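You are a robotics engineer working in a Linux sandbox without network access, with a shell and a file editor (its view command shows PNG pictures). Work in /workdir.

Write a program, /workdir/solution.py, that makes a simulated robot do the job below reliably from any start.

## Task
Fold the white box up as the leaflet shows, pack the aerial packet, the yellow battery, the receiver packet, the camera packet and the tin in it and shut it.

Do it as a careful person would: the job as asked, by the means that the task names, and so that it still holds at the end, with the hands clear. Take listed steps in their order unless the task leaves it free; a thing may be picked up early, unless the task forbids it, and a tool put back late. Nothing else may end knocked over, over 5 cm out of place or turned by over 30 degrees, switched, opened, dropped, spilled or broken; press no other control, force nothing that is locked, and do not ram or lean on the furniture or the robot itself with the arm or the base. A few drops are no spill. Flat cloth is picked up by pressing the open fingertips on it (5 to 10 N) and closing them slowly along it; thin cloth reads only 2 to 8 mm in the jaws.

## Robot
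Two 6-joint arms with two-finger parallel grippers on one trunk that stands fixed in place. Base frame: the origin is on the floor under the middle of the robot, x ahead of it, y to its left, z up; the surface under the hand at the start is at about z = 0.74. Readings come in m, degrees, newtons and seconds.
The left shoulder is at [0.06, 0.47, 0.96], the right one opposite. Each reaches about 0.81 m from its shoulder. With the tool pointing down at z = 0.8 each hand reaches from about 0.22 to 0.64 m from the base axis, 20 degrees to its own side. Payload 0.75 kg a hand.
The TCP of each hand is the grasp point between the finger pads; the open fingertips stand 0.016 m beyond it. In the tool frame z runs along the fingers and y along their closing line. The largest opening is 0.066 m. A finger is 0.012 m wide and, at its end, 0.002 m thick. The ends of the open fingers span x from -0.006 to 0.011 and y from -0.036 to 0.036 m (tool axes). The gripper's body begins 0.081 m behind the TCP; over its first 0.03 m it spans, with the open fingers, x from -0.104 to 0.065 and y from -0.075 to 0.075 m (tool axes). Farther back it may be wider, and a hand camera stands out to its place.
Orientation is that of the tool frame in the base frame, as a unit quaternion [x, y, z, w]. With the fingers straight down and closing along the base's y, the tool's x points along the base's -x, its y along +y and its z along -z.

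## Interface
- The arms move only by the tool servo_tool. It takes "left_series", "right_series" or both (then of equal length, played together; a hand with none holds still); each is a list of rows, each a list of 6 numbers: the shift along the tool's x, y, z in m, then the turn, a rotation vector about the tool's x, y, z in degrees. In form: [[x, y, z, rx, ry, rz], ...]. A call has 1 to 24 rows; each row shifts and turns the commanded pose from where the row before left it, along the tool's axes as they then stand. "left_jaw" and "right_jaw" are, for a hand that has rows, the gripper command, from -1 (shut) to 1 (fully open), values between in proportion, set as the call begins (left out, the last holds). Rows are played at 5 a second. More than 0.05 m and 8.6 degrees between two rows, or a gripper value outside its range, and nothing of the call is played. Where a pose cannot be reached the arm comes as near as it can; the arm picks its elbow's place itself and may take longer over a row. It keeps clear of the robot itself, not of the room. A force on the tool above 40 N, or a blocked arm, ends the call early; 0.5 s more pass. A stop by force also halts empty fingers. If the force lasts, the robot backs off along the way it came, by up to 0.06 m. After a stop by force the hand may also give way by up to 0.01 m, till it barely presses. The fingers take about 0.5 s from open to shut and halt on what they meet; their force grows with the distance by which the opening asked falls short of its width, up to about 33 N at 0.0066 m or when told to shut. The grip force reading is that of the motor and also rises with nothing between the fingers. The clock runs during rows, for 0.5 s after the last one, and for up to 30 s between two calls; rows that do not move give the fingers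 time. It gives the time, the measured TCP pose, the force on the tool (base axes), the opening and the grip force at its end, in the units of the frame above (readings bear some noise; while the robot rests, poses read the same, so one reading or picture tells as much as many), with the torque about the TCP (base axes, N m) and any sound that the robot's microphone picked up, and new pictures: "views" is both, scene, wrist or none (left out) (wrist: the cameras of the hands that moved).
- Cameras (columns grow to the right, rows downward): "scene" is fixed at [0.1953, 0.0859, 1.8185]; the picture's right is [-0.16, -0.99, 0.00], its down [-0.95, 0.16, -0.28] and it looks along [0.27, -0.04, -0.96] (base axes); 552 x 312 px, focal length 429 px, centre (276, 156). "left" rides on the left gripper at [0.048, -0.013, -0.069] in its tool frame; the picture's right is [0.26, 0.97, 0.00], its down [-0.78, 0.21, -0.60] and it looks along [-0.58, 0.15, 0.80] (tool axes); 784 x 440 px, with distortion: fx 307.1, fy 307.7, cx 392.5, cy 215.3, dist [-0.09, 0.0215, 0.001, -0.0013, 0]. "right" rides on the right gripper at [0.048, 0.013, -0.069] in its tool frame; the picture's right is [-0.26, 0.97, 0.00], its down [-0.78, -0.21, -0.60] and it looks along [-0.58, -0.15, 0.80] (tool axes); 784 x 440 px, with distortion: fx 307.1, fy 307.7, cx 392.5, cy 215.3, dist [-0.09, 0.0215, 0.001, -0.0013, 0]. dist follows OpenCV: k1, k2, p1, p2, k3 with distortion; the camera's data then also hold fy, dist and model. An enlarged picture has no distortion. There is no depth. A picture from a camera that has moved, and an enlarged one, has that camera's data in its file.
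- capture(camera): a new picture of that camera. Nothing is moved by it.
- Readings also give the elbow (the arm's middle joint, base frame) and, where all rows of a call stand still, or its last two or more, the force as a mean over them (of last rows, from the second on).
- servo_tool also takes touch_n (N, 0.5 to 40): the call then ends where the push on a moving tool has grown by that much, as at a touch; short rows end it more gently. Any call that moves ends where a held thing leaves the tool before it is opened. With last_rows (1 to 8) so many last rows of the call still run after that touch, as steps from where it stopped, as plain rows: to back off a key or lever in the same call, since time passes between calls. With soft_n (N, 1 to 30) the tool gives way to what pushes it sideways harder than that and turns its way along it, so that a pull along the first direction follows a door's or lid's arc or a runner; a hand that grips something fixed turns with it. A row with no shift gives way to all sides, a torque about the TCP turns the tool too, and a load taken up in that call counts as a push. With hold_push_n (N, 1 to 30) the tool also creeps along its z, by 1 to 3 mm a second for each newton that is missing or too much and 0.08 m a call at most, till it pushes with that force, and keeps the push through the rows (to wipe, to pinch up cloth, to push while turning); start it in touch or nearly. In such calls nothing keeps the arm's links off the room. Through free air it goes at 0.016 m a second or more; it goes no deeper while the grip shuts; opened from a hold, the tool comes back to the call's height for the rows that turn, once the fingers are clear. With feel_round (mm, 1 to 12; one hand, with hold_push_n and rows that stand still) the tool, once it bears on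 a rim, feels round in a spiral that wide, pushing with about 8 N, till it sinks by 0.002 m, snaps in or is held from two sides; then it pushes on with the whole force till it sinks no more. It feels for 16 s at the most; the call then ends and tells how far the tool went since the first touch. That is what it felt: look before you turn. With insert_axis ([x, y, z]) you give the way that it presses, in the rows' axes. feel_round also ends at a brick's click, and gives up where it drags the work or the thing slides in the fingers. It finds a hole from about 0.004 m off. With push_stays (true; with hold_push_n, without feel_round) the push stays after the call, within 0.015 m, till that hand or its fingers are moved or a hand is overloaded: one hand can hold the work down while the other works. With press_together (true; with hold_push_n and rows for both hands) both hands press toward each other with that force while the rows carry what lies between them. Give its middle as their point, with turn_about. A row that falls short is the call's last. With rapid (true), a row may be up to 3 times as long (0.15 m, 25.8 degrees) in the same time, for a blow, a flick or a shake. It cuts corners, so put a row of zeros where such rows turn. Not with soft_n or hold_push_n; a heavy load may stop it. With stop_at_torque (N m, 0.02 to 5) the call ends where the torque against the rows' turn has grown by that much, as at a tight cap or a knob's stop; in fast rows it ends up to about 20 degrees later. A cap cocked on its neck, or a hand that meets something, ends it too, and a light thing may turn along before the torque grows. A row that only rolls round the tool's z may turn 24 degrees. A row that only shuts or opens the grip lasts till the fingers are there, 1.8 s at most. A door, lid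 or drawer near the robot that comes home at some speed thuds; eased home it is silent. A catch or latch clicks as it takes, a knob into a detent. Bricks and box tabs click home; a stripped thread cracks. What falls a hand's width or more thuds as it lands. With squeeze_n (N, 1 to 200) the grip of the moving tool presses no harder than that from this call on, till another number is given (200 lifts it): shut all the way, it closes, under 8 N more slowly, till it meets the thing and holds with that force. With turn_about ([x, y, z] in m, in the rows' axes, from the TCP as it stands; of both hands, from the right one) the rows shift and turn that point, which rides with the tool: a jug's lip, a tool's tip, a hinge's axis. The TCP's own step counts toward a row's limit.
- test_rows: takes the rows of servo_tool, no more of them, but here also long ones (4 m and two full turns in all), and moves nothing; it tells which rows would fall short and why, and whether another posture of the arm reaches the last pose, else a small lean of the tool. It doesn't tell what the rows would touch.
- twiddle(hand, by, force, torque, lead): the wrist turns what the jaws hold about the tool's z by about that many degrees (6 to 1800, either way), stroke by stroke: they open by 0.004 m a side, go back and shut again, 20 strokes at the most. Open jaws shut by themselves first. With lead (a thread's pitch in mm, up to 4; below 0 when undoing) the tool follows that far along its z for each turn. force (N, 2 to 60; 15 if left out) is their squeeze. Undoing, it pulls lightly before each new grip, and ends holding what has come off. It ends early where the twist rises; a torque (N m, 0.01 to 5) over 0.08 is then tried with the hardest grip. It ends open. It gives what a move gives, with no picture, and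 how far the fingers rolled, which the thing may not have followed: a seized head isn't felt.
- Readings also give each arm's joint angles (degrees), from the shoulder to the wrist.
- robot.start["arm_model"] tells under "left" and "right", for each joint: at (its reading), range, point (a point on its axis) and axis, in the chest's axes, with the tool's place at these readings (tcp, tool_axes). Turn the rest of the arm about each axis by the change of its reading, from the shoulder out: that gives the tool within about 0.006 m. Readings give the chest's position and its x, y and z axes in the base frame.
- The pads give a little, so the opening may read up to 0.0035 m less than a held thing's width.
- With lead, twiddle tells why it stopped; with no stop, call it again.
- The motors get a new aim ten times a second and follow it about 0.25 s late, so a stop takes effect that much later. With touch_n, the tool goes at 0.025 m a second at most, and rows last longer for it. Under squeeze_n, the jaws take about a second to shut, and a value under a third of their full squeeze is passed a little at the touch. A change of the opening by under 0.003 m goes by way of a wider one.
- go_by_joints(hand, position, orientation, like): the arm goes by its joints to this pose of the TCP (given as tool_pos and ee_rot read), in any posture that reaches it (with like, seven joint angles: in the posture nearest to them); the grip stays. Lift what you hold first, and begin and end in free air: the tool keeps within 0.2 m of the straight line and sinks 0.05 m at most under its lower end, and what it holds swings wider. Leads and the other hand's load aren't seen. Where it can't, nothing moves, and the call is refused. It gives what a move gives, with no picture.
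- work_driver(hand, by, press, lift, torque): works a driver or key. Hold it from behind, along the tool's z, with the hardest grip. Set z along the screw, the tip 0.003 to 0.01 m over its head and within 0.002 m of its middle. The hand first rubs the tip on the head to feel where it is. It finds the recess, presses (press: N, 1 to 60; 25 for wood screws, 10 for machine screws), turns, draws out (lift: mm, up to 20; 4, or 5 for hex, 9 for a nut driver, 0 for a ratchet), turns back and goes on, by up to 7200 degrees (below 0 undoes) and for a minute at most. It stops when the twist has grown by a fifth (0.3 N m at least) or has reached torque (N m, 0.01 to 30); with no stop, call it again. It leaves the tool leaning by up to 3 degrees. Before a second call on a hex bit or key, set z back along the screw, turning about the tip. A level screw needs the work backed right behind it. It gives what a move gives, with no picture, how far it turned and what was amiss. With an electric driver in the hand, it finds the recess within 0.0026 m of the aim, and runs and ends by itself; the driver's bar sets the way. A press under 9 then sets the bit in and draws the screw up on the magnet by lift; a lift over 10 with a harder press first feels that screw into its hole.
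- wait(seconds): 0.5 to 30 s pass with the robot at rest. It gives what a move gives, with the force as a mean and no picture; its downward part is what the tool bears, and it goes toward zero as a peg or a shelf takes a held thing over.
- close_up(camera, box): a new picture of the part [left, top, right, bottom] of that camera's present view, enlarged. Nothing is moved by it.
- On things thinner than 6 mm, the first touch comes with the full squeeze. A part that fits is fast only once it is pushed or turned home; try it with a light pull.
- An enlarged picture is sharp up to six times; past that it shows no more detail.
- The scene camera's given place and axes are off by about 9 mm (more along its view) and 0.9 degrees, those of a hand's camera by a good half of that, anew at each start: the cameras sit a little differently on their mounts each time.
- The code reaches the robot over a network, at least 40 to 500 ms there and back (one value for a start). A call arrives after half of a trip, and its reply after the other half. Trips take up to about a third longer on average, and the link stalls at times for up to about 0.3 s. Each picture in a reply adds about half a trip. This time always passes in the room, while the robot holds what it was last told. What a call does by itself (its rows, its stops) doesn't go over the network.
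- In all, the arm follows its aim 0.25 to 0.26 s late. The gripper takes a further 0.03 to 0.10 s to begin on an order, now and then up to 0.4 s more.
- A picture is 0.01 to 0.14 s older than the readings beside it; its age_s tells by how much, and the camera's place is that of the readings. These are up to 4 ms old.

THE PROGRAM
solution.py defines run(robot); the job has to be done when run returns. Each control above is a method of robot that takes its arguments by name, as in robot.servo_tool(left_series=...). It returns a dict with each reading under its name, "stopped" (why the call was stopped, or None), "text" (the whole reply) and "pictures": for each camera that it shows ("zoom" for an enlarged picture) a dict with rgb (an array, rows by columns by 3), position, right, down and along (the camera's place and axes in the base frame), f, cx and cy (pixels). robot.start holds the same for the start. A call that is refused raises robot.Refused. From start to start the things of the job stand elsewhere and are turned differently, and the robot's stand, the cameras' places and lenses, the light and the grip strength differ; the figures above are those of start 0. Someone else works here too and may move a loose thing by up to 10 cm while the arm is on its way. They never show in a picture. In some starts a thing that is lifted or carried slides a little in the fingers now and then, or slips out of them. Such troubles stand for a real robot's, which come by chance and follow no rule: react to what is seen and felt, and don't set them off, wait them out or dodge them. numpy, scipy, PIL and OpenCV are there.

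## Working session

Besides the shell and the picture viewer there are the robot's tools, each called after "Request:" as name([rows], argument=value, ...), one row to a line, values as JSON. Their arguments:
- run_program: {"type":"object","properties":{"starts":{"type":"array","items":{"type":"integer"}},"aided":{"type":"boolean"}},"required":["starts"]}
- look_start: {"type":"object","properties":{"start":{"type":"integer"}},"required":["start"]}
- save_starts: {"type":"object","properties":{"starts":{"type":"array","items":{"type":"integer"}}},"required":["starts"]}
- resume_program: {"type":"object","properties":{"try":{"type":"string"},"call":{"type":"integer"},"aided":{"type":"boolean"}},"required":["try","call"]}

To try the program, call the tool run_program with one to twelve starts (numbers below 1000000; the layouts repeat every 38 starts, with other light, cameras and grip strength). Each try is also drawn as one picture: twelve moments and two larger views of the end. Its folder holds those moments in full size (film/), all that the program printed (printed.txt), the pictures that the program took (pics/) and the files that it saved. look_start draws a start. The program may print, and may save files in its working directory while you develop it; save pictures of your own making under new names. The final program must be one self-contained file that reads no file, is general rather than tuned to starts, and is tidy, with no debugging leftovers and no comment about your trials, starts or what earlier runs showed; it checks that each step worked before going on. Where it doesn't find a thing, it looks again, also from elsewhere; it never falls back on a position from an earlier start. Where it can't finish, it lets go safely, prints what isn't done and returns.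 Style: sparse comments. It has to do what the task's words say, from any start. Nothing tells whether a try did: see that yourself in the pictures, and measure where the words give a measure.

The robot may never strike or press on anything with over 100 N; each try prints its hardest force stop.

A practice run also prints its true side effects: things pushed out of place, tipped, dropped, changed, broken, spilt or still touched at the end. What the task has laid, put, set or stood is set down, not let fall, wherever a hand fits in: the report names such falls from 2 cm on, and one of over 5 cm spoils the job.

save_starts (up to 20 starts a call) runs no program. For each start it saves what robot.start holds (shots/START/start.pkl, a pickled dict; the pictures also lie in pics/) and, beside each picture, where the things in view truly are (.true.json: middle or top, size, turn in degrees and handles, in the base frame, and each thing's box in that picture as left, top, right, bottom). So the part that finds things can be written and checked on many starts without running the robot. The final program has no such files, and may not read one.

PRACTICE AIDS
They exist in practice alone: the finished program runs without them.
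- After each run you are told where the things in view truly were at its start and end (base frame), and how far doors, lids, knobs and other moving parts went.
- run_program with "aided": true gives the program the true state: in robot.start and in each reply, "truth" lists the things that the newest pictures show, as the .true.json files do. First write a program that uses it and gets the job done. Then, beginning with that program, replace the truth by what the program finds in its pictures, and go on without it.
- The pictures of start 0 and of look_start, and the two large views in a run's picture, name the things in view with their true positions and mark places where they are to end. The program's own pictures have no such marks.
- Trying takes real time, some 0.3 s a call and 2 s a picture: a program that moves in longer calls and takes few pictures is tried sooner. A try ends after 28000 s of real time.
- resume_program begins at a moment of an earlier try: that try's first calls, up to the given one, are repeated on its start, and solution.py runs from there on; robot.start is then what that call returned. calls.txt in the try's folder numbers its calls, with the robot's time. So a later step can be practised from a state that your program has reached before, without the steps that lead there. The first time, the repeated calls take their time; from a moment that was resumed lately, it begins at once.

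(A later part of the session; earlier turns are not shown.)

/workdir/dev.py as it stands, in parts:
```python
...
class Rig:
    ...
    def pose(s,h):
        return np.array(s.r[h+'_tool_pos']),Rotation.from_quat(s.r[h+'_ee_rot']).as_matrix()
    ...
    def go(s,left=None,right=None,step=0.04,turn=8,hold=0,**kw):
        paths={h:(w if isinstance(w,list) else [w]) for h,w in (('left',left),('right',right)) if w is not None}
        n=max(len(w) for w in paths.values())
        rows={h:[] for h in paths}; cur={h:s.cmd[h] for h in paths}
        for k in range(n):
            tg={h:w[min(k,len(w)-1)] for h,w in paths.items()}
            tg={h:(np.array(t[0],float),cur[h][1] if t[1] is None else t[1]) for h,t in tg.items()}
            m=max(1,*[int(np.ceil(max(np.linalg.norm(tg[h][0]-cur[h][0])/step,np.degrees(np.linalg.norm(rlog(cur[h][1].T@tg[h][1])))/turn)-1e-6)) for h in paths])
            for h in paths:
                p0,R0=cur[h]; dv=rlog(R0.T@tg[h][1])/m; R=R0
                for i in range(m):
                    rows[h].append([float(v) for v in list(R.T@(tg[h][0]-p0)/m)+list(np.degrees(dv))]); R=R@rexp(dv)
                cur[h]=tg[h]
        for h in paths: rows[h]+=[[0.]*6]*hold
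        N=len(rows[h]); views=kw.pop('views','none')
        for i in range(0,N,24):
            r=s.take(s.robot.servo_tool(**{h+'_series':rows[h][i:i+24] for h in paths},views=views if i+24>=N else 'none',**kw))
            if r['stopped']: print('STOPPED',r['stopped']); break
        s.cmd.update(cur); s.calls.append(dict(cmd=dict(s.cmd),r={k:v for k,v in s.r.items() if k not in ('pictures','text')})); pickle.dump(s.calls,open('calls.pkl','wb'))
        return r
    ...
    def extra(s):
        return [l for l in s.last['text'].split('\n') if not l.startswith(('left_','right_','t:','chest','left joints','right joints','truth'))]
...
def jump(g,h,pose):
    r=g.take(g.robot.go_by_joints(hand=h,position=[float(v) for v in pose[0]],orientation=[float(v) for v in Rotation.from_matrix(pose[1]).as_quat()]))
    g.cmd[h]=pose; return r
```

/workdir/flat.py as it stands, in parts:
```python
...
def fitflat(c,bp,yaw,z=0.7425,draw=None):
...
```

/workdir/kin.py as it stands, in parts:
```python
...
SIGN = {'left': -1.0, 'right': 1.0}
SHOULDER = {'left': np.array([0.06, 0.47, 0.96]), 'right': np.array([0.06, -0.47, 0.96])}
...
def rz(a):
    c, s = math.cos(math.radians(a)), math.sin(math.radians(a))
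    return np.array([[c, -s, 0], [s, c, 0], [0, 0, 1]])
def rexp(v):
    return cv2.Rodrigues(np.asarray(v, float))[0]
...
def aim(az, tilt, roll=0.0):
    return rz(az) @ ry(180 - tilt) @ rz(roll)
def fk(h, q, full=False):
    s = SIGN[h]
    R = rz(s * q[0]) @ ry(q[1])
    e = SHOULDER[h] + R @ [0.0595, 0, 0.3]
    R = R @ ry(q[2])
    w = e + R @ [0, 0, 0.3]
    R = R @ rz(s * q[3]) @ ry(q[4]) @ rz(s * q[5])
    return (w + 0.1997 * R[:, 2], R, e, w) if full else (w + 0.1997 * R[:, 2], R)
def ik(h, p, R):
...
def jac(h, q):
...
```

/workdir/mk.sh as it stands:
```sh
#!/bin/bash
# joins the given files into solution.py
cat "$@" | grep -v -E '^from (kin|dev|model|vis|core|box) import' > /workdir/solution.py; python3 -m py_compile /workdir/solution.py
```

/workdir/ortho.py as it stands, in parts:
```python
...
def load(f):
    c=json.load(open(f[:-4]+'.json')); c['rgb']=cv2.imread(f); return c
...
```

```bash
cd /workdir; cat > a3.py <<'E'
import pickle,sys
from kin import *
np.set_printoptions(precision=2,suppress=True,linewidth=170,sign=' ')
L=pickle.load(open('runs/008_start0/calls.pkl','rb'))
h='right'; true=None; prev=None
for k,e in enumerate(L):
    r=e['r']; p=np.array(r[h+'_tool_pos']); R=Rotation.from_quat(r[h+'_ee_rot']).as_matrix()
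    c=e['cmd'][h]; c=(np.array(c[0]),c[1])
    if true is None: true=c
    else: true=(true[0]+true[1]@prev[1].T@(c[0]-prev[0]),true[1]@prev[1].T@c[1])
    prev=c
    q=np.delete(r[h+'_joint angles'],2)
    if r['stopped']: true=fk(h,q); true=(p,true[1])
    qc=ik(h,*true)
    tau=jac(h,q).T@np.r_[r[h+'_ft_force'],r[h+'_moment']]
    if k<22 or 43<k<56: print(k,q-qc,tau,'S' if r['stopped'] else '',(fk(h,q)[0]-p)*1000)
E
python3 a3.py
```

```text
0 [ 0.03 -0.1   0.02 -0.9   0.28  1.1 ] [-0.35 -0.99 -0.87 -0.1  -0.19 -0.02]  [ 0.42  0.04  0.14]
1 [ 0.03  0.    0.02  0.05  0.35 -0.32] [-0.01 -0.78 -0.84  0.03 -0.18 -0.02]  [ 0.07 -0.18  0.09]
2 [ 0.03 -0.26  0.16  0.09  0.42 -0.41] [-0.09 -3.63 -0.47 -0.02  0.48 -0.02]  [-0.21  0.19  0.24]
3 [-0.07 -0.85  0.19 -0.12  1.04 -0.16] [-0.53 -5.8   1.26 -0.18  1.66 -0.  ]  [-0.35  0.01 -0.22]
4 [-0.04 -0.    0.06  0.09 -0.05 -0.13] [-0.02 -5.55  0.14 -0.02  1.12 -0.01] S [-0.13 -0.33 -0.16]
5 [-0.04 -0.7  -0.   -0.58  0.86  0.48] [ 0.03 -1.6   1.1  -0.06  0.82  0.01]  [-0.4  -0.09 -0.07]
6 [-0.24 -1.66  0.07 -0.81  1.66  0.67] [-1.06 -6.64  2.78 -0.37  2.43 -0.01]  [-0.01 -0.11 -0.25]
7 [-0.02 -0.03  0.12  0.11 -0.08 -0.13] [-0.14 -3.13 -1.09  0.08  0.07  0.03] S [-0.37 -0.39 -0.13]
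8 [-0.45  0.34 -0.46 -0.33 -0.54 -0.17] [-1.12 -1.8  -3.11 -0.04 -1.34 -0.05]  [-0.2  -0.43 -0.16]
9 [ 0.02 -0.19  0.57  1.   -0.6  -1.2 ] [ 0.2   0.23  0.79 -0.04  0.26 -0.02]  [-0.58 -0.15 -0.27]
10 [-0.44 -0.53  0.62  1.29 -0.61 -1.53] [ 0.3   0.53  1.26 -0.    0.48  0.02]  [-0.12 -0.38 -0.29]
11 [ 0.    0.13 -0.16  1.29 -0.22 -1.35] [ 0.16 -0.06 -0.27  0.02 -0.01 -0.01]  [-0.25  0.28  0.2 ]
12 [-0.28 -0.19  0.57  1.3  -0.4  -1.6 ] [-0.16  0.52  0.86 -0.12  0.26 -0.04]  [-0.53 -0.22 -0.22]
13 [-0.26  0.85  0.45  1.31 -0.65 -1.47] [ 0.18  0.86  0.43  0.01  0.01  0.01]  [-0.3  -0.5  -0.31]
14 [-0.25  1.09  0.35  1.34 -0.71 -1.56] [-0.35  0.6  -0.47 -0.03 -0.51  0.02]  [ 0.33  0.14  0.43]
15 [-0.14  1.21  0.38  1.08 -0.69 -1.16] [-0.11  0.57 -0.02 -0.02 -0.24  0.01]  [ 0.01  0.01 -0.13]
16 [-0.13  1.11  0.43  1.15 -0.69 -1.28] [-0.15  0.95 -0.01  0.   -0.29  0.02]  [-0.21  0.03  0.18]
17 [-0.11  1.11  0.4   1.05 -0.7  -1.15] [-0.09  0.87  0.39 -0.03 -0.07  0.02]  [ 0.03  0.02  0.37]
18 [-0.1   1.09  0.5   0.99 -0.63 -1.15] [-0.    0.87  0.04 -0.   -0.27  0.01]  [-0.08  0.17  0.15]
19 [ 0.02  1.04  0.94  0.76 -1.05 -0.81] [ 0.2   0.82  0.61  0.05  0.05  0.02]  [-0.16 -0.29  0.12]
20 [ 0.   -0.78  1.09 -0.91 -0.44  0.01] [ 0.35  0.13  1.14 -0.12  0.78 -0.02]  [-0.05  0.14  0.18]
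21 [-0.01 -0.61  0.03 -0.9  -0.25  0.51] [-0.11 -0.34 -0.31 -0.01 -0.05 -0.01]  [-0.34 -0.   -0.02]
44 [ 0.23 -2.39 -0.58 -3.03  1.91  4.34] [-0.03 -0.11  0.67 -0.19  0.5  -0.03]  [ 0.1   0.21  0.51]
45 [   0.23   -2.45   -0.6    -3.16    1.99 -355.39] [ 0.18  0.27  1.28 -0.28  0.73  0.01]  [ 0.14  0.19  0.21]
46 [   0.32   -2.79   -1.06   -4.41    2.4  -353.93] [ 0.39 -0.15  1.02 -0.14  0.64  0.01]  [ 0.01  0.51  0.4 ]
47 [   0.47   -2.63   -1.13   -4.34    2.19 -353.94] [-0.1  -0.18  0.98 -0.23  0.48  0.01]  [-0.13  0.21  0.16]
48 [   0.36   -1.17   -1.87   -5.11    2.38 -353.1 ] [-0.48  0.1  -0.79  0.08 -0.44 -0.04]  [ 0.07 -0.5  -0.09]
49 [   0.52   -1.89   -0.86   -4.41    1.8  -353.83] [ 0.46  0.46  0.99 -0.19  0.36  0.  ]  [ 0.21 -0.41  0.09]
50 [   0.36   -2.03   -0.83   -4.39    2.1  -354.2 ] [ 0.13  0.53  1.   -0.27  0.46 -0.04]  [ 0.29  0.   -0.31]
51 [   0.69   -1.76   -1.47   -4.62    1.99 -353.68] [ 0.19  0.63  0.42 -0.07 -0.08  0.02]  [-0.29 -0.07 -0.41]
52 [   0.42   -1.89   -1.16   -4.71    2.3  -353.83] [ 0.14 -0.03  0.33 -0.06  0.27 -0.01]  [-0.66  0.26 -0.41]
53 [   0.43   -1.15   -1.4    -4.36    1.99 -353.99] [-0.32  0.45 -0.15 -0.13 -0.44 -0.05]  [ 0.41  0.06  0.64]
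54 [ 0.43 -0.51 -1.52 -4.02  2.06  5.75] [ 0.04  1.14 -0.01  0.01 -0.49  0.03]  [ 0.17 -0.01  0.54]
55 [ 0.44 -0.49 -1.62 -3.98  2.22  5.59] [-0.2   0.75 -0.61  0.08 -0.74  0.01]  [ 0.2  -0.12  0.45]
```

```bash
cd /workdir; python3 - <<'E'
s=open('dev.py').read()
s=s.replace("            if r['stopped']: print('STOPPED',r['stopped']); break\n","            if r['stopped']:\n                print('STOPPED',r['stopped'][:150]); cur={h:s.pose(h) for h in paths}; break\n")
open('dev.py','w').write(s)
E
cat > e4.py <<'E'
def run(robot):
    g=Rig(robot); rng=np.random.default_rng(1)
    jump(g,'left',([0.35,0.3,0.92],aim(-20,10))); jump(g,'right',([0.35,-0.3,0.92],aim(20,10)))
    q={h:ik(h,*g.cmd[h]) for h in H}
    def ok(h,qq):
        p,R=fk(h,qq); s=-SIGN[h]
        return 0.28<p[0]<0.52 and 0.13<s*p[1]<0.4 and 0.80<p[2]<0.9+0.03 and R[2,2]<-0.72 and qq[4]>15 and abs(qq[3])<70 and qq[2]>35 and abs(qq[5])<100
    for k in range(90):
        w={}
        for h in H:
            sc=[8,8,10,20,12,25] if k%3==0 else [2.5,2.5,3,4,3,4] if k%3==1 else [.8,.8,.8,1.5,1,1.5]
            while True:
                n=q[h]+rng.normal(size=6)*sc
                if ok(h,n): break
            m=4 if k%3==0 else 3
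            w[h]=[fk(h,q[h]+(n-q[h])*(i+1)/m) for i in range(m)]; q[h]=n
        g.go(**w,hold=1)
        if g.extra(): print(k,g.extra())
E
./mk.sh kin.py dev.py e4.py
```

```text
(no output)
```

Request:
run_program(starts=[14,22])

```text
start 14: the program ran to its end; ended at 188 s after 92 calls; force stops 0; side effects: none; picture: runs/009_start14/film.png
truly, at the start (base frame, m): white box middle [0.354, -0.11, 0.741], turned -1.0 degrees; aerial packet middle [0.597, 0.324, 0.751], turned 87.0 degrees; white box inside top [0.354, -0.108, 0.743], turned -1.0 degrees; yellow battery middle [0.652, -0.323, 0.75], turned 20.0 degrees; receiver packet middle [0.511, 0.414, 0.75], turned 103.0 degrees; camera packet middle [0.424, 0.319, 0.751], turned 170.0 degrees; tin middle [0.312, -0.41, 0.751], turned -15.0 degrees; white box lid middle [0.36, 0.096, 0.741], turned to 0.0 degrees (shut 90.0, open 0.0); white box lid flap middle [0.362, 0.192, 0.741], turned to 0.0 degrees (shut 90.0, open 0.0); white box left lid wing middle [0.244, 0.102, 0.741], turned to 0.0 degrees (shut 90.0, open 0.0); white box back wall middle [0.357, -0.004, 0.741], turned to -0.0 degrees (shut 90.0, open 0.0); white box left side middle [0.229, -0.107, 0.741], turned to 0.0 degrees (shut 90.0, open 0.0); white box right lid wing middle [0.475, 0.096, 0.741], turned to 0.0 degrees (shut 90.0, open 0.0); white box left back ear middle [0.232, -0.002, 0.741], turned to 0.0 degrees (shut 90.0, open 0.0); white box left front ear middle [0.226, -0.214, 0.741], turned to -0.0 degrees (shut 90.0, open 0.0); white box front wall middle [0.352, -0.216, 0.741], turned to -0.0 degrees (shut 90.0, open 0.0)
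truly, at the end (base frame, m): white box middle [0.354, -0.11, 0.741], turned -1.0 degrees; aerial packet middle [0.597, 0.324, 0.751], turned 87.0 degrees; white box inside top [0.354, -0.108, 0.743], turned -1.0 degrees; yellow battery middle [0.652, -0.323, 0.75], turned 20.0 degrees; receiver packet middle [0.511, 0.414, 0.75], turned 103.0 degrees; camera packet middle [0.424, 0.319, 0.751], turned 170.0 degrees; tin middle [0.312, -0.41, 0.751], turned -15.0 degrees; white box right lid wing middle [0.475, 0.096, 0.741], turned to 0.0 degrees (shut 90.0, open 0.0); white box inner wall middle [0.35, -0.27, 0.741], turned to -0.0 degrees (shut 90.0, open 0.0); white box lid flap middle [0.362, 0.192, 0.741], turned to 0.0 degrees (shut 90.0, open 0.0); white box wall top middle [0.351, -0.243, 0.741], turned to -0.0 degrees (shut 90.0, open 0.0); white box lid middle [0.36, 0.096, 0.741], turned to 0.0 degrees (shut 90.0, open 0.0); white box front wall middle [0.352, -0.216, 0.741], turned to -0.0 degrees (shut 90.0, open 0.0); white box right front ear middle [0.477, -0.221, 0.741], turned to -0.0 degrees (shut 90.0, open 0.0); white box right back ear middle [0.483, -0.008, 0.741], turned to 0.0 degrees (shut 90.0, open 0.0); white box left front ear middle [0.226, -0.214, 0.741], turned to -0.0 degrees (shut 90.0, open 0.0)
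truly, parts that move: white box lid turns from 90 (shut) to 0 (open) degrees: 0 at the start, 0 to 0 on the way, 0 at the end; white box lid flap turns from 90 (shut) to 0 (open) degrees: 0 at the start, 0 to 0 on the way, 0 at the end; white box left lid wing turns from 90 (shut) to 0 (open) degrees: 0 at the start, 0 to 0 on the way, 0 at the end; white box back wall turns from 90 (shut) to 0 (open) degrees: -0 at the start, -0 to -0 on the way, -0 at the end; white box left side turns from 90 (shut) to 0 (open) degrees: 0 at the start, 0 to 0 on the way, 0 at the end; white box right lid wing turns from 90 (shut) to 0 (open) degrees: 0 at the start, 0 to 0 on the way, 0 at the end; white box left back ear turns from 90 (shut) to 0 (open) degrees: 0 at the start, 0 to 0 on the way, 0 at the end; white box left front ear turns from 90 (shut) to 0 (open) degrees: -0 at the start, -0 to -0 on the way, -0 at the end
22 ["right hand out of reach, approached as far as the arm can: row 3 (row 3: the arm would meet the robot's body; short by 0.009 m and 2.0 degrees)"]

start 22: the program ran to its end; ended at 181 s after 92 calls; force stops 0; side effects: none; picture: runs/009_start22/film.png
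truly, at the start (base frame, m): white box middle [0.426, -0.058, 0.741], turned 3.0 degrees; aerial packet middle [0.44, 0.466, 0.751], turned 49.0 degrees; white box inside top [0.426, -0.056, 0.743], turned 3.0 degrees; yellow battery middle [0.415, -0.302, 0.75], turned 79.0 degrees; receiver packet middle [0.337, 0.324, 0.75], turned -170.0 degrees; camera packet middle [0.58, 0.454, 0.751], turned 113.0 degrees; tin middle [0.341, -0.291, 0.751], turned -51.0 degrees; white box lid flap middle [0.411, 0.244, 0.741], turned to 0.0 degrees (shut 90.0, open 0.0); white box left side middle [0.301, -0.064, 0.741], turned to 0.0 degrees (shut 90.0, open 0.0); white box left front ear middle [0.306, -0.171, 0.741], turned to -0.0 degrees (shut 90.0, open 0.0); white box lid middle [0.416, 0.148, 0.741], turned to 0.0 degrees (shut 90.0, open 0.0); white box front wall middle [0.431, -0.163, 0.741], turned to -0.0 degrees (shut 90.0, open 0.0); white box right lid wing middle [0.531, 0.157, 0.741], turned to 0.0 degrees (shut 90.0, open 0.0); white box wall top middle [0.433, -0.191, 0.741], turned to -0.0 degrees (shut 90.0, open 0.0); white box left back ear middle [0.295, 0.041, 0.741], turned to 0.0 degrees (shut 90.0, open 0.0); white box inner wall middle [0.434, -0.218, 0.741], turned to -0.0 degrees (shut 90.0, open 0.0)
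truly, at the end (base frame, m): white box middle [0.426, -0.058, 0.741], turned 3.0 degrees; aerial packet middle [0.44, 0.466, 0.751], turned 49.0 degrees; white box inside top [0.426, -0.056, 0.743], turned 3.0 degrees; yellow battery middle [0.415, -0.302, 0.75], turned 79.0 degrees; receiver packet middle [0.337, 0.324, 0.75], turned -170.0 degrees; camera packet middle [0.58, 0.454, 0.751], turned 113.0 degrees; tin middle [0.341, -0.291, 0.751], turned -51.0 degrees; white box right lid wing middle [0.531, 0.157, 0.741], turned to 0.0 degrees (shut 90.0, open 0.0); white box lid middle [0.416, 0.148, 0.741], turned to 0.0 degrees (shut 90.0, open 0.0); white box lid flap middle [0.411, 0.244, 0.741], turned to 0.0 degrees (shut 90.0, open 0.0); white box inner wall middle [0.434, -0.218, 0.741], turned to -0.0 degrees (shut 90.0, open 0.0); white box right back ear middle [0.546, 0.054, 0.741], turned to 0.0 degrees (shut 90.0, open 0.0); white box back wall middle [0.421, 0.048, 0.741], turned to -0.0 degrees (shut 90.0, open 0.0); white box wall top middle [0.433, -0.191, 0.741], turned to -0.0 degrees (shut 90.0, open 0.0); white box left lid wing middle [0.3, 0.146, 0.741], turned to 0.0 degrees (shut 90.0, open 0.0); white box front wall middle [0.431, -0.163, 0.741], turned to -0.0 degrees (shut 90.0, open 0.0)
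truly, parts that move: white box lid flap turns from 90 (shut) to 0 (open) degrees: 0 at the start, 0 to 0 on the way, 0 at the end; white box left side turns from 90 (shut) to 0 (open) degrees: 0 at the start, 0 to 0 on the way, 0 at the end; white box left front ear turns from 90 (shut) to 0 (open) degrees: -0 at the start, -0 to -0 on the way, -0 at the end; white box lid turns from 90 (shut) to 0 (open) degrees: 0 at the start, 0 to 0 on the way, 0 at the end; white box front wall turns from 90 (shut) to 0 (open) degrees: -0 at the start, -0 to -0 on the way, -0 at the end; white box right lid wing turns from 90 (shut) to 0 (open) degrees: 0 at the start, 0 to 0 on the way, 0 at the end; white box wall top turns from 90 (shut) to 0 (open) degrees: -0 at the start, -0 to -0 on the way, -0 at the end; white box left back ear turns from 90 (shut) to 0 (open) degrees: 0 at the start, 0 to 0 on the way, 0 at the end
22 ["right hand out of reach, approached as far as the arm can: row 3 (row 3: the arm would meet the robot's body; short by 0.009 m and 2.0 degrees)"]
```

```bash
ls /workdir/runs
```

```text
003_start0
004_start0
005_start0
006_start0
007_start0
008_start0
009_start14
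009_start22
```

```bash
cd /workdir; cat > a4.py <<'E'
import pickle,sys
from kin import *
np.set_printoptions(precision=2,suppress=True,linewidth=170,sign=' ')
img=np.full((4*260,6*290,3),255,np.uint8)
for row,(f,h) in enumerate([('14','left'),('14','right'),('22','left'),('22','right')]):
    L=pickle.load(open(f'runs/009_start{f}/calls.pkl','rb'))
    if h=='right': L=L[:22]
    QC=np.array([ik(h,*e['cmd'][h]) for e in L]); Q=np.array([np.delete(e['r'][h+'_joint angles'],2) for e in L])
    for i in range(6):
        x=QC[1:,i]-Q[:-1,i]; y=Q[1:,i]-QC[1:,i]
        o=np.array([i*290+145,row*260+130])
        cv2.line(img,tuple(o-[135,0]),tuple(o+[135,0]),(0,0,0)); cv2.line(img,tuple(o-[0,120]),tuple(o+[0,120]),(0,0,0))
        for t in (-1,1): cv2.line(img,tuple(o+[-135,70*t]),tuple(o+[135,70*t]),(200,200,200))
        for a,b in zip(x,y): cv2.circle(img,(int(o[0]+np.arcsinh(a)*35),int(o[1]-b*70)),2,(200,0,0),-1)
        print(f,h,i,'up',np.round([y[x>2].mean(),y[x>2].std()],2),'dn',np.round([y[x<-2].mean(),y[x<-2].std()],2))
cv2.imwrite('v/a.png',cv2.resize(img,None,fx=.7,fy=.7,interpolation=cv2.INTER_AREA))
E
python3 a4.py
```

```text
14 left 0 up [-0.13  0.11] dn [ 0.18  0.08]
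14 left 1 up [ 0.31  0.25] dn [ 2.72  0.42]
14 left 2 up [-0.22  0.38] dn [ 0.73  0.51]
14 left 3 up [-0.29  0.16] dn [ 0.04  0.17]
14 left 4 up [-0.25  0.22] dn [ 0.25  0.31]
14 left 5 up [-0.25  0.17] dn [ 0.19  0.18]
14 right 0 up [-0.14  0.09] dn [ 0.22  0.03]
14 right 1 up [ 0.05  0.08] dn [ 1.67  0.11]
14 right 2 up [-0.26  0.08] dn [ 0.58  0.08]
14 right 3 up [-0.13  0.17] dn [ 0.29  0.24]
14 right 4 up [-0.19  0.12] dn [ 0.1   0.17]
14 right 5 up [-0.21  0.1 ] dn [ 0.12  0.24]
22 left 0 up [-0.15  0.11] dn [ 0.19  0.1 ]
22 left 1 up [ 0.25  0.26] dn [ 2.84  0.49]
22 left 2 up [-0.32  0.56] dn [ 0.69  0.3 ]
22 left 3 up [-0.33  0.19] dn [ 0.08  0.17]
22 left 4 up [-0.27  0.21] dn [ 0.34  0.32]
22 left 5 up [-0.14  0.17] dn [ 0.18  0.16]
22 right 0 up [-0.1  0.1] dn [ 0.32  0.13]
22 right 1 up [-0.02  0.05] dn [ 1.47  0.17]
22 right 2 up [-0.06  0.14] dn [ 0.71  0.15]
22 right 3 up [-0.19  0.16] dn [ 0.14  0.16]
22 right 4 up [-0.17  0.24] dn [ 0.1   0.08]
22 right 5 up [-0.21  0.2 ] dn [ 0.31  0.05]
```

View /workdir/v/a.png

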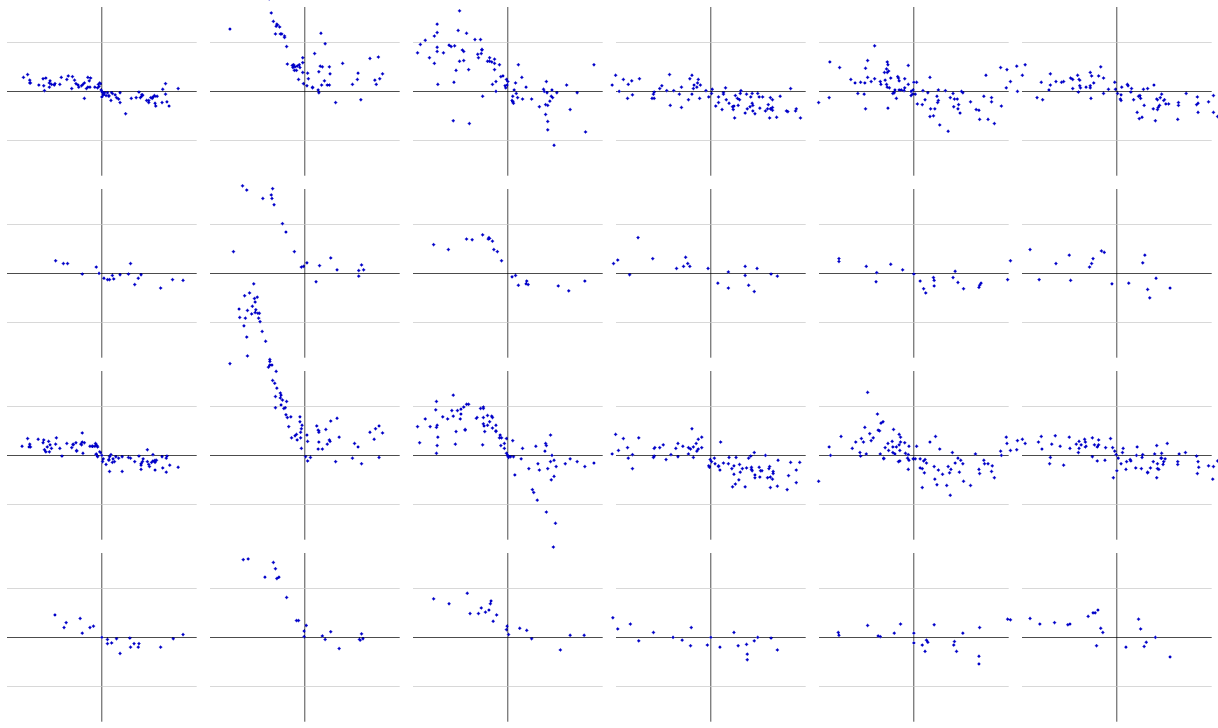

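```bash
cd /workdir; cat > a5.py <<'E'
import pickle,sys
from kin import *
from scipy.optimize import least_squares
np.set_printoptions(precision=2,suppress=True,linewidth=170,sign=' ')
def lev(h,q):
    p,R,e,w=fk(h,q,True); a=rz(SIGN[h]*q[0])[:,0]; S=SHOULDER[h]
    return (e-S)@a,(w-e)@a,(p-w)@a
D=[]
for f,h in [('14','left'),('14','right'),('22','left'),('22','right')]:
    L=pickle.load(open(f'runs/009_start{f}/calls.pkl','rb'))
    if h=='right': L=L[:22]
    QC=np.array([ik(h,*e['cmd'][h]) for e in L]); Q=np.array([np.delete(e['r'][h+'_joint angles'],2) for e in L])
    for k in range(1,len(L)): D.append((f,h,k,QC[k],Q[k-1],Q[k],lev(h,Q[k])))
for i in (1,2):
  for sg in (1,-1):
    print('joint',i,'dir',sg)
    S=[d for d in D if (d[5][i]-d[4][i])*sg>0.25]
    A=np.array([list(d[6])+[1,d[2]%3==0] for d in S]); y=np.array([d[5][i]-d[3][i] for d in S])
    c=np.linalg.lstsq(A,y,rcond=None)[0]; r=y-A@c; print(c,len(y),r.std(),[(f,h,round(r[[d[0]==f and d[1]==h for d in S]].mean(),2)) for f in ('14','22') for h in ('left','right')])
    if i==2 and sg==1 or i==1 and sg==-1:
        for d,rr in zip(S,r):
            if abs(rr)>0.45: print('   ',d[:3],d[5],d[5]-d[4],d[5]-d[3])
E
python3 a5.py
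```

```text
joint 1 dir 1
[ 2.55  0.72  0.14 -0.33 -0.03] 87 0.2289616765979625 [('14', 'left', np.float64(-0.01)), ('14', 'right', np.float64(0.03)), ('22', 'left', np.float64(0.02)), ('22', 'right', np.float64(-0.06))]
joint 1 dir -1
[ 4.16  6.21  0.51 -0.04 -0.02] 51 0.5011458848912973 [('14', 'left', np.float64(-0.04)), ('14', 'right', np.float64(0.13)), ('22', 'left', np.float64(0.03)), ('22', 'right', np.float64(-0.07))]
    ('14', 'left', 33) [ 29.8  42.4  66.9  -7.3  86.4 -45.3] [-9.9 -0.3 -4.5  5.9 -0.4 -4.5] [ 0.34  1.16  0.94 -0.34  0.01  0.18]
    ('14', 'left', 51) [ 21.5  51.8  60.   -6.9  94.4 -41.5] [  5.6  -2.8  17.4 -21.  -15.8  13.6] [-0.24  2.24  0.54 -0.01 -0.13 -0.43]
    ('14', 'left', 66) [ 18.   53.7  51.8  15.2  97.7 -54.4] [ -5.2  -0.3  11.4 -12.2  -0.4  38.8] [ 0.25  3.32 -0.83 -0.08  0.29 -0.17]
    ('22', 'left', 33) [ 29.8  42.2  66.7  -7.3  86.4 -45.3] [-9.9 -0.5 -4.9  6.  -0.2 -4.7] [ 0.34  0.96  0.74 -0.34  0.01  0.18]
    ('22', 'left', 61) [ 25.9  53.9  53.6  24.9  97.9 -47. ] [ 3.  -0.4  2.1  5.2 -1.2  4.1] [-0.14  3.49 -1.4  -0.45  0.84  0.23]
    ('22', 'left', 62) [ 25.3  52.6  54.1  25.3  97.5 -46.5] [-0.6 -1.3  0.5  0.4 -0.4  0.5] [ 0.26  3.3  -0.77 -0.64  0.53 -0.09]
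    ('22', 'left', 85) [  27.4   62.7   40.2   24.2  105.4   11.2] [-3.7 -0.3  0.1  2.6  0.   2.9] [ 0.14  1.2   0.6  -0.41 -0.08 -0.06]
    ('22', 'left', 87) [ 26.9  57.7  40.9   9.1 103.2 -14.4] [ -0.3  -5.    1.3 -14.6  -1.9 -27.9] [ 0.18  4.15 -1.88  0.16  1.28  0.29]
joint 2 dir 1
[-2.79  1.59 -2.26 -0.12 -0.09] 73 0.3998476915799761 [('14', 'left', np.float64(0.07)), ('14', 'right', np.float64(-0.12)), ('22', 'left', np.float64(-0.07)), ('22', 'right', np.float64(0.13))]
    ('14', 'left', 49) [ 15.7  54.8  42.4  14.  110.3 -55.2] [ 3.9 -0.8  0.9 -5.1 -4.8  3.2] [-0.12  2.7   0.28 -0.14 -0.05 -0.19]
    ('14', 'left', 51) [ 21.5  51.8  60.   -6.9  94.4 -41.5] [  5.6  -2.8  17.4 -21.  -15.8  13.6] [-0.24  2.24  0.54 -0.01 -0.13 -0.43]
    ('14', 'left', 61) [ 25.8  53.7  54.2  24.8  97.6 -47.5] [ 3.1 -0.2  1.7  5.  -0.7  3.9] [-0.24  3.29 -0.8  -0.55  0.54 -0.27]
    ('14', 'left', 66) [ 18.   53.7  51.8  15.2  97.7 -54.4] [ -5.2  -0.3  11.4 -12.2  -0.4  38.8] [ 0.25  3.32 -0.83 -0.08  0.29 -0.17]
    ('14', 'left', 81) [ 32.3  61.7  40.9 -14.  117.7  -5.8] [  4.2   1.9   2.2 -14.    9.9  26. ] [-0.3   0.97 -1.11  0.14  0.33 -0.44]
    ('14', 'left', 88) [ 29.2  56.5  43.8   9.9 101.3 -12.3] [ 2.4  0.1  1.   1.1 -0.9  2.4] [-0.1   0.54  0.54 -0.3  -0.15 -0.18]
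    ('22', 'left', 43) [ 19.9  50.5  62.5   4.6 112.  -87.1] [-3.  -2.9  3.2  3.5  1.3  0.9] [ 0.22  2.4   0.41 -0.32 -0.82 -0.28]
    ('22', 'left', 50) [ 15.9  54.7  42.4  14.3 110.1 -55.2] [ 0.2 -0.3  0.3  0.  -0.3  0. ] [-0.1   2.73  0.34 -0.18 -0.11  0.07]
    ('22', 'left', 52) [ 23.   52.4  59.9  -3.1  93.8 -35.4] [ 1.3 -0.1  0.6  3.7 -0.9  5.8] [-0.05  3.23 -0.92 -0.32  0.68 -0.19]
    ('22', 'left', 61) [ 25.9  53.9  53.6  24.9  97.9 -47. ] [ 3.  -0.4  2.1  5.2 -1.2  4.1] [-0.14  3.49 -1.4  -0.45  0.84  0.23]
    ('22', 'left', 62) [ 25.3  52.6  54.1  25.3  97.5 -46.5] [-0.6 -1.3  0.5  0.4 -0.4  0.5] [ 0.26  3.3  -0.77 -0.64  0.53 -0.09]
    ('22', 'left', 79) [ 28.9  60.2  38.6  -0.6 108.4 -30.2] [ 2.1  0.3  0.5  0.9  2.8 -7.5] [-0.29  1.71  0.29 -0.22 -0.34 -0.05]
    ('22', 'left', 87) [ 26.9  57.7  40.9   9.1 103.2 -14.4] [ -0.3  -5.    1.3 -14.6  -1.9 -27.9] [ 0.18  4.15 -1.88  0.16  1.28  0.29]
    ('22', 'left', 88) [ 29.1  57.8  42.1   9.8 102.1 -12.1] [ 2.2  0.1  1.2  0.7 -1.1  2.3] [-0.2   1.84 -1.16 -0.4   0.65  0.02]
joint 2 dir -1
[-1.24  1.41  0.36  0.5   0.09] 89 0.3539648940014844 [('14', 'left', np.float64(0.02)), ('14', 'right', np.float64(-0.07)), ('22', 'left', np.float64(0.02)), ('22', 'right', np.float64(-0.1))]
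```

```bash
cd /workdir; cat > a1.py <<'E'
import pickle,sys
from flat import *
np.set_printoptions(precision=1,suppress=True,linewidth=170)
L=pickle.load(open('runs/008_start0/log.pkl','rb')); D=[]
for e in L:
    c=e['r']['pictures']['right']
    p,R,x,n,res=fitflat(c,(0.4622,-0.0340),-0.75,draw=D)
    tp=np.array(e['all']['right_tool_pos']); TR=Rotation.from_quat(e['all']['right_ee_rot']).as_matrix()
    tip=tp+TR[:,2]*0.016
    dt=p+rexp(x[3:])@(tip-np.array(c['position']))-tip
    print(e['tag'],n,round(res,2),'rot',np.degrees(x[3:]),'tip',dt*1000,'tipz',round(tip[2]*1000,1),e['all']['right_ft_force'])
E
python3 a1.py
```

```text
free 54 0.05 rot [ 0.6 -1.2 -1.2] tip [ 1.3  0.3 -2.3] tipz 755.2 [1.2, 0.7, 1.7]
(0, 0, -4) 45 0.04 rot [ 0.3 -0.2 -1.3] tip [ 1.8 -2.2 -4.1] tipz 741.2 [-8.8, -8.4, 22.7]
(0, 0, -18) 33 0.03 rot [-0.1 -0.5 -1.2] tip [ 2.1 -2.9 -2.8] tipz 741.3 [-12.5, -12.9, 28.2]
(0, 0, -18) 20 0.06 rot [-0.3 -0.5 -1.2] tip [ 2.2 -3.1 -3.1] tipz 741.6 [-2.0, -0.8, 0.2]
(0, 0, -18) 21 0.04 rot [-0.1 -0.5 -1.2] tip [ 2.4 -2.9 -3.5] tipz 741.5 [-1.1, -1.5, -0.5]
(0, 0, 18) 29 0.03 rot [ 0.3 -0.5 -1.2] tip [ 1.5  0.6 -4.6] tipz 768.8 [0.9, 0.8, -3.3]
free 80 0.05 rot [ 1.   0.4 -1. ] tip [ 0.7  2.9 -2.4] tipz 780.8 [0.5, 0.3, 0.7]
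(0, 0, -4) 63 0.05 rot [ 0.9  0.4 -1. ] tip [ 0.1  2.2 -2.3] tipz 761.7 [-0.2, -0.3, 2.0]
(0, 0, -18) 64 0.05 rot [ 0.8  0.3 -1.1] tip [ 0.4  1.9 -2.5] tipz 746.4 [-1.2, -1.1, 2.0]
(0, 0, -18) 65 0.04 rot [ 0.8  0.3 -1. ] tip [ 0.8  2.2 -3.1] tipz 740.1 [-1.6, -3.1, 1.0]
(0, 0, -18) 66 0.06 rot [ 0.8  0.3 -1.1] tip [ 0.4  1.5 -2.7] tipz 739.9 [-2.2, -2.0, 0.4]
(0, 0, 18) 66 0.07 rot [ 1.   0.5 -1. ] tip [ 0.3  2.7 -3.2] tipz 763.4 [0.1, 0.4, -4.0]
free 103 0.08 rot [ 0.6 -0.9 -1.6] tip [ 2.6 -0.1  0.1] tipz 777.8 [-1.7, -0.4, 1.6]
(0, 0, -4) 101 0.06 rot [ 0.6 -1.  -1.7] tip [ 2.5  0.1 -2. ] tipz 773.6 [-4.1, -0.8, 2.6]
(0, 0, -18) 99 0.08 rot [ 0.6 -0.9 -1.7] tip [ 2.5  0.4 -2. ] tipz 763.0 [-3.9, -0.8, 1.7]
(0, 0, -18) 95 0.11 rot [ 0.6 -0.9 -1.7] tip [ 2.3  0.  -2. ] tipz 754.5 [-2.8, -0.1, 0.0]
(0, 0, -18) 96 0.11 rot [ 0.6 -1.  -1.7] tip [ 2.3  0.2 -2.6] tipz 756.2 [-1.1, -0.3, 0.6]
(0, 0, 18) 103 0.07 rot [ 0.7 -0.9 -1.6] tip [ 2.3  0.2 -1.8] tipz 781.9 [1.3, -0.4, -3.5]
```

```bash
cd /workdir
cat > core.py <<'E'
import math
import numpy as np
import cv2
from scipy.spatial.transform import Rotation

TABLE = 0.74
SIGN = {'left': -1.0, 'right': 1.0}
SHOULDER = {'left': np.array([0.06, 0.47, 0.96]), 'right': np.array([0.06, -0.47, 0.96])}
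LIMITS = np.array([[-175, 175], [-104, 70], [2, 178], [-175, 175], [-105, 126], [-175, 175]], float)
UPPER, FORE, WRIST = np.array([0.0595, 0.0, 0.3]), 0.3, 0.1997
TIP = np.array([0.0025, 0.0, 0.016])


class Trouble(Exception):
    pass


# ---------------------------------------------------------------- geometry

def sin(a):
    return math.sin(math.radians(a))


def cos(a):
    return math.cos(math.radians(a))


def ry(a):
    return np.array([[cos(a), 0, sin(a)], [0, 1, 0], [-sin(a), 0, cos(a)]])


def rz(a):
    return np.array([[cos(a), -sin(a), 0], [sin(a), cos(a), 0], [0, 0, 1]])


def rexp(v):
    return cv2.Rodrigues(np.asarray(v, float))[0]


def rlog(R):
    return Rotation.from_matrix(R).as_rotvec()


def unit(v):
    v = np.asarray(v, float)
    return v / np.linalg.norm(v)


def wrap(a):
    return (a + 180) % 360 - 180


def frame(z, x):
    z = unit(z)
    x = unit(x - z * np.dot(x, z))
    return np.column_stack([x, np.cross(z, x), z])


def lean(azimuth, tilt):
    return np.array([sin(tilt) * cos(azimuth), sin(tilt) * sin(azimuth), -cos(tilt)])


def links(side, q):
    s = SIGN[side]
    R = rz(s * q[0]) @ ry(q[1])
    elbow = SHOULDER[side] + R @ UPPER
    R = R @ ry(q[2])
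    wrist = elbow + FORE * R[:, 2]
    R = R @ rz(s * q[3]) @ ry(q[4]) @ rz(s * q[5])
    return elbow, wrist, wrist + WRIST * R[:, 2], R


def forward(side, q):
    return links(side, q)[2:]


def inverse(side, pose, near=None):
    p, R = pose
    s = SIGN[side]
    w = p - WRIST * R[:, 2] - SHOULDER[side]
    a, off = math.hypot(UPPER[0], UPPER[2]), math.atan2(UPPER[0], UPPER[2])
    d = np.linalg.norm(w)
    if d > a + FORE - 0.002 or d < 0.1:
        return None
    q0 = math.degrees(math.atan2(w[1], w[0]))
    q1 = math.degrees(math.atan2(math.hypot(w[0], w[1]), w[2]) - math.acos((d * d + a * a - FORE ** 2) / (2 * a * d)) - off)
    q2 = math.degrees(math.acos((d * d - a * a - FORE ** 2) / (2 * a * FORE)) + off)
    M = (rz(q0) @ ry(q1 + q2)).T @ R
    q3 = math.degrees(math.atan2(M[1, 2], M[0, 2]))
    q4 = math.degrees(math.acos(min(1.0, max(-1.0, M[2, 2]))))
    q5 = math.degrees(math.atan2(M[2, 1], -M[2, 0]))
    q = np.array([s * q0, q1, q2, s * q3, q4, s * q5])
    if near is None:
        return q
    both = [q, q * [1, 1, 1, 1, -1, 1] + [0, 0, 0, 180, 0, 180]]
    both = [near + wrap(c - near) for c in both]
    return min(both, key=lambda c: abs(c - near)[3:].sum())


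def jacobian(side, q):
    p, R = forward(side, q)
    J = np.zeros((6, 6))
    for i, e in enumerate(np.eye(6)):
        p1, R1 = forward(side, q + 0.01 * e)
        J[:, i] = np.r_[p1 - p, rlog(R1 @ R.T)] / math.radians(0.01)
    return J


def blend(a, b, t):
    return a[0] + t * (b[0] - a[0]), a[1] @ rexp(t * rlog(a[1].T @ b[1]))


def gap(a, b):
    return np.linalg.norm(a[0] - b[0]), math.degrees(np.linalg.norm(rlog(a[1].T @ b[1])))


# ---------------------------------------------------------------- arms

class Arm:
    """One arm: its readings, its commanded pose and a model of the play in its joints."""

    STIFFNESS = np.array([140.0, 265.0, 230.0, 40.0, 54.0, 20.0])

    def __init__(self, side, reading):
        self.side = side
        self.read(reading)
        self.command = self.goal = self.pose
        self.heading = np.zeros(6)
        self.bias = {1: np.zeros(6), -1: np.zeros(6)}
        self.jaw = 1.0

    def read(self, r):
        s = self.side
        self.pose = np.array(r[s + '_tool_pos']), Rotation.from_quat(r[s + '_ee_rot']).as_matrix()
        self.q = np.delete(np.array(r[s + '_joint angles'], float), 2)
        self.force = np.array(r[s + '_ft_force'])
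        self.width = r[s + '_width']

    def lag(self, q, heading):
        """Where the joints come to rest relative to their command."""
        elbow, wrist, tcp, _ = links(self.side, q)
        out = rz(SIGN[self.side] * q[0])[:, 0]
        r1, r2, r3 = (elbow - SHOULDER[self.side]) @ out, (wrist - elbow) @ out, (tcp - wrist) @ out
        load1, load2 = 2.07 * r1 + 1.26 * r2 + 0.44 * r3, 1.26 * r2 + 0.44 * r3
        rising = np.array([-0.13, 0.6 * load1 - 0.3, -0.2, 0, -0.2, 0]) + self.bias[1]
        falling = np.array([0.2, 3.2 * load1 - 0.3, 0.15 + 1.5 * load2, 0, 0.2, 0]) + self.bias[-1]
        lag = np.where(heading > 0, rising, np.where(heading < 0, falling, (rising + falling) / 2))
        if abs(q[4]) < 10:
            lag[4] = 0
        return lag

    def learn(self, before):
        q = inverse(self.side, self.command, self.q)
        if q is None or self.q[2] < 45:
            return
        miss = self.q - q - self.lag(self.q, self.heading)
        for i in range(3):
            if (self.q[i] - before[i]) * self.heading[i] > 0.25:
                b = self.bias[int(self.heading[i])]
                b[i] = np.clip(b[i] + 0.6 * miss[i], -1, 1)

    def commands(self, poses):
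        """For each wanted pose: a command that takes up the play (or None), and the command that gets there."""
        out, q = [], self.q.copy()
        last = inverse(self.side, self.goal, q)
        last = q if last is None else last
        for pose in poses:
            want = inverse(self.side, pose, last)
            if want is None:
                raise Trouble('a pose is out of reach')
            moves = abs(want - q) > 0.08
            heading = np.where(moves, np.sign(want - q), self.heading)
            turned = (heading != self.heading)[1:3].any()
            self.heading = heading
            first = forward(self.side, last - self.lag(last, heading)) if turned else None
            out.append((first, forward(self.side, want - self.lag(want, heading))))
            q, last = np.where(moves, want, q), want
        return out

    def give(self, force):
        """The offset of the wanted pose that makes the tool exert this force."""
        J = jacobian(self.side, self.q)
        return J @ ((J[:3].T @ force) / self.STIFFNESS)


class Rig:
    """Both arms behind one move call."""

    def __init__(self, robot):
        self.robot = robot
        self.arms = {s: Arm(s, robot.start) for s in SIGN}
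        self.reply = robot.start
        self.heard = []

    def take(self, reply):
        self.reply = reply
        for arm in self.arms.values():
            arm.read(reply)
        self.heard += [line for line in reply['text'].split('\n') if 'click' in line]
        return reply

    def jump(self, arm, pose, like=None):
        extra = {} if like is None else {'like': [float(v) for v in np.insert(like, 2, 0)]}
        self.take(self.robot.go_by_joints(hand=arm.side, position=[float(v) for v in pose[0]],
                                          orientation=[float(v) for v in Rotation.from_matrix(pose[1]).as_quat()], **extra))
        arm.command = arm.goal = pose
        arm.heading = np.zeros(6)

    def move(self, paths, step=0.035, turn=7.0, jaws=None, rest=0, free=True, **options):
        """Leads each arm through its list of poses. Returns why it was stopped, or None."""
        paths = {a: p if isinstance(p, list) else [p] for a, p in paths.items()}
        fine = {a: [] for a in paths}
        at = {a: a.goal for a in paths}
        for k in range(max(len(p) for p in paths.values())):
            to = {a: p[min(k, len(p) - 1)] for a, p in paths.items()}
            n = max(1, *(math.ceil(max(np.divide(gap(at[a], to[a]), (step, turn))) - 1e-6) for a in paths))
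            for a in paths:
                fine[a] += [blend(at[a], to[a], (i + 1) / n) for i in range(n)]
            at = to
        before = {a: a.q.copy() for a in paths}
        planned = {a: a.commands(fine[a]) for a in paths}
        series = {a: [a.command] for a in paths}
        for k in range(len(next(iter(fine.values())))):
            if any(planned[a][k][0] is not None for a in paths):
                self.extend(series, {a: planned[a][k][0] or series[a][-1] for a in paths})
            self.extend(series, {a: planned[a][k][1] for a in paths})
        rows = {a: [[float(v) for v in np.r_[u[1].T @ (w[0] - u[0]), np.degrees(rlog(u[1].T @ w[1]))]]
                    for u, w in zip(s, s[1:])] + [[0.0] * 6] * rest for a, s in series.items()}
        for a, value in (jaws or {}).items():
            a.jaw = options[a.side + '_jaw'] = float(value)
        views = options.pop('views', 'none')
        total = len(next(iter(rows.values())))
        for i in range(0, total, 24):
            chunk = {a.side + '_series': r[i:i + 24] for a, r in rows.items()}
            reply = self.take(self.robot.servo_tool(**chunk, **options, views=views if i + 24 >= total else 'none'))
            short = 'out of reach' in reply['text']
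            if reply['stopped'] or short:
                for a in paths:
                    a.command = a.goal = a.pose
                return reply['stopped'] or [line for line in reply['text'].split('\n') if 'out of reach' in line][0]
        for a in paths:
            a.command, a.goal = series[a][-1], at[a]
            if free:
                a.learn(before[a])
        return None

    @staticmethod
    def extend(series, to):
        n = max(1, *(math.ceil(max(np.divide(gap(s[-1], to[a]), (0.049, 8.4)))) for a, s in series.items()))
        for a, s in series.items():
            last = s[-1]
            s += [blend(last, to[a], (i + 1) / n) for i in range(n)]
E
cat > dev.py <<'E'
import pickle,os
np.set_printoptions(precision=1,suppress=True,linewidth=170)
def tipof(a): return a.pose[0]+a.pose[1]@TIP
def at(p,R,y=0.0): return (np.array(p,float)-R@(TIP+[0,y,0]),R)
class TB:
    """true box frame"""
    def __init__(s,g): s.g=g; s.update()
    def update(s):
        T={t['name']:t for t in s.g.reply['truth']}; b=T['white box']
        s.c=np.array([b['centre'][0],b['centre'][1],TABLE]); s.R=rz(b['yaw'])
    def p(s,*v): return s.c+s.R@np.array(v,float).ravel()/1000
    def inv(s,p): return s.R.T@(p-s.c)*1000
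    def rot(s,az,tilt,x): return frame(s.R@lean(az,tilt),s.R@np.array(x,float))
    def pose(s,p,R,y=0.0): return at(s.p(p),R,y)
def show(g,tag,*arms,b=None):
    T=g.reply.get('truth',[]); bx=[t for t in T if t['name']=='white box']
    o=f"{tag} t={g.reply['t']:.0f}"
    for a in arms:
        o+=f" {a.side[0]}:{b.inv(tipof(a)) if b else tipof(a)*1000} e{(a.pose[0]-a.goal[0])*1000} F{np.round(a.force).astype(int)}"
    if bx: o+=f" box{[round(v*1000) for v in bx[0]['centre']]} {bx[0]['yaw']:.0f} {bx[0]['tilt']}"
    o+=' '+' '.join(f"{t['name'][10:].replace('left','N').replace('right','F').replace(' ','_')}={t['now']:.0f}" for t in T if 'now' in t and abs(t['now'])>0.7)
    ex=[l for l in g.reply['text'].split('\n') if not l.startswith(('left_','right_','t:','chest','left joints','right joints','truth'))]
    print(o,*[e[:140] for e in ex])
def press(g,a,pose,force,free_h=0.012):
    up=(pose[0]+[0,0,free_h],pose[1])
    g.move({a:up})
    g.move({a:(pose[0]-[0,0,0.02],pose[1])},step=0.004,touch_n=4,free=False)
    base=a.pose
    if force:
        d=a.give(np.array([0,0,-force]))
        g.move({a:(base[0]+d[:3],rexp(d[3:])@base[1])},step=0.005,free=False)
    return base
E
cat > e5.py <<'E'
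def run(robot):
    g=Rig(robot); L,R=g.arms['left'],g.arms['right']; b=TB(g)
    RL=b.rot(-75,25,[1,0,0.3]); RL=b.rot(-75,25,[0,1,0])
    g.jump(L,b.pose([-20,20,150],RL)); g.jump(R,b.pose([-170,-90,150],b.rot(80,30,[0,-1,0])))
    for name,RR,jaw,yy in [('A',b.rot(90,30,[0,-1,0]),-1,0),('B',b.rot(80,30,[0,-1,0]),1,-0.035),('C',b.rot(65,30,[0,-1,0]),-1,0)]:
        print(name,inverse('right',b.pose([-160,-30,0],RR)))
        if yy and (RR[:,1]@b.R[:,0])<0: yy=-yy
        g.move({L:b.pose([-10,25,40],RL),R:b.pose([-165,-40,40],RR,yy)},jaws={L:1,R:jaw}); show(g,'above',L,R,b=b)
        press(g,L,b.pose([-10,25,3],RL),12); show(g,'hold',L,b=b); b.update()
        base=press(g,R,b.pose([-162,-40,0],RR,yy),0); show(g,'table',R,b=b)
        z0=b.inv(base[0]+base[1]@(TIP+[0,yy,0]))[2]
        for x in (-152,-147,-143):
            g.move({R:b.pose([x,-40,z0],RR,yy)},step=0.003,free=False); show(g,'slide',R,b=b)
        for a in (5,10,20,35,50):
            r=41
            g.move({R:b.pose([-101.5-r*cos(a),-40,z0+r*sin(a)],RR,yy)},step=0.003,free=False); show(g,'arc%d'%a,R,b=b)
        g.move({R:[b.pose([-165,-40,40],RR,yy)]},step=0.01); show(g,'released',R,b=b)
        if [t['now'] for t in g.reply['truth'] if t['name']=='white box left side'][0]>5: break
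E
./mk.sh core.py dev.py e5.py
```

```text
(no output)
```

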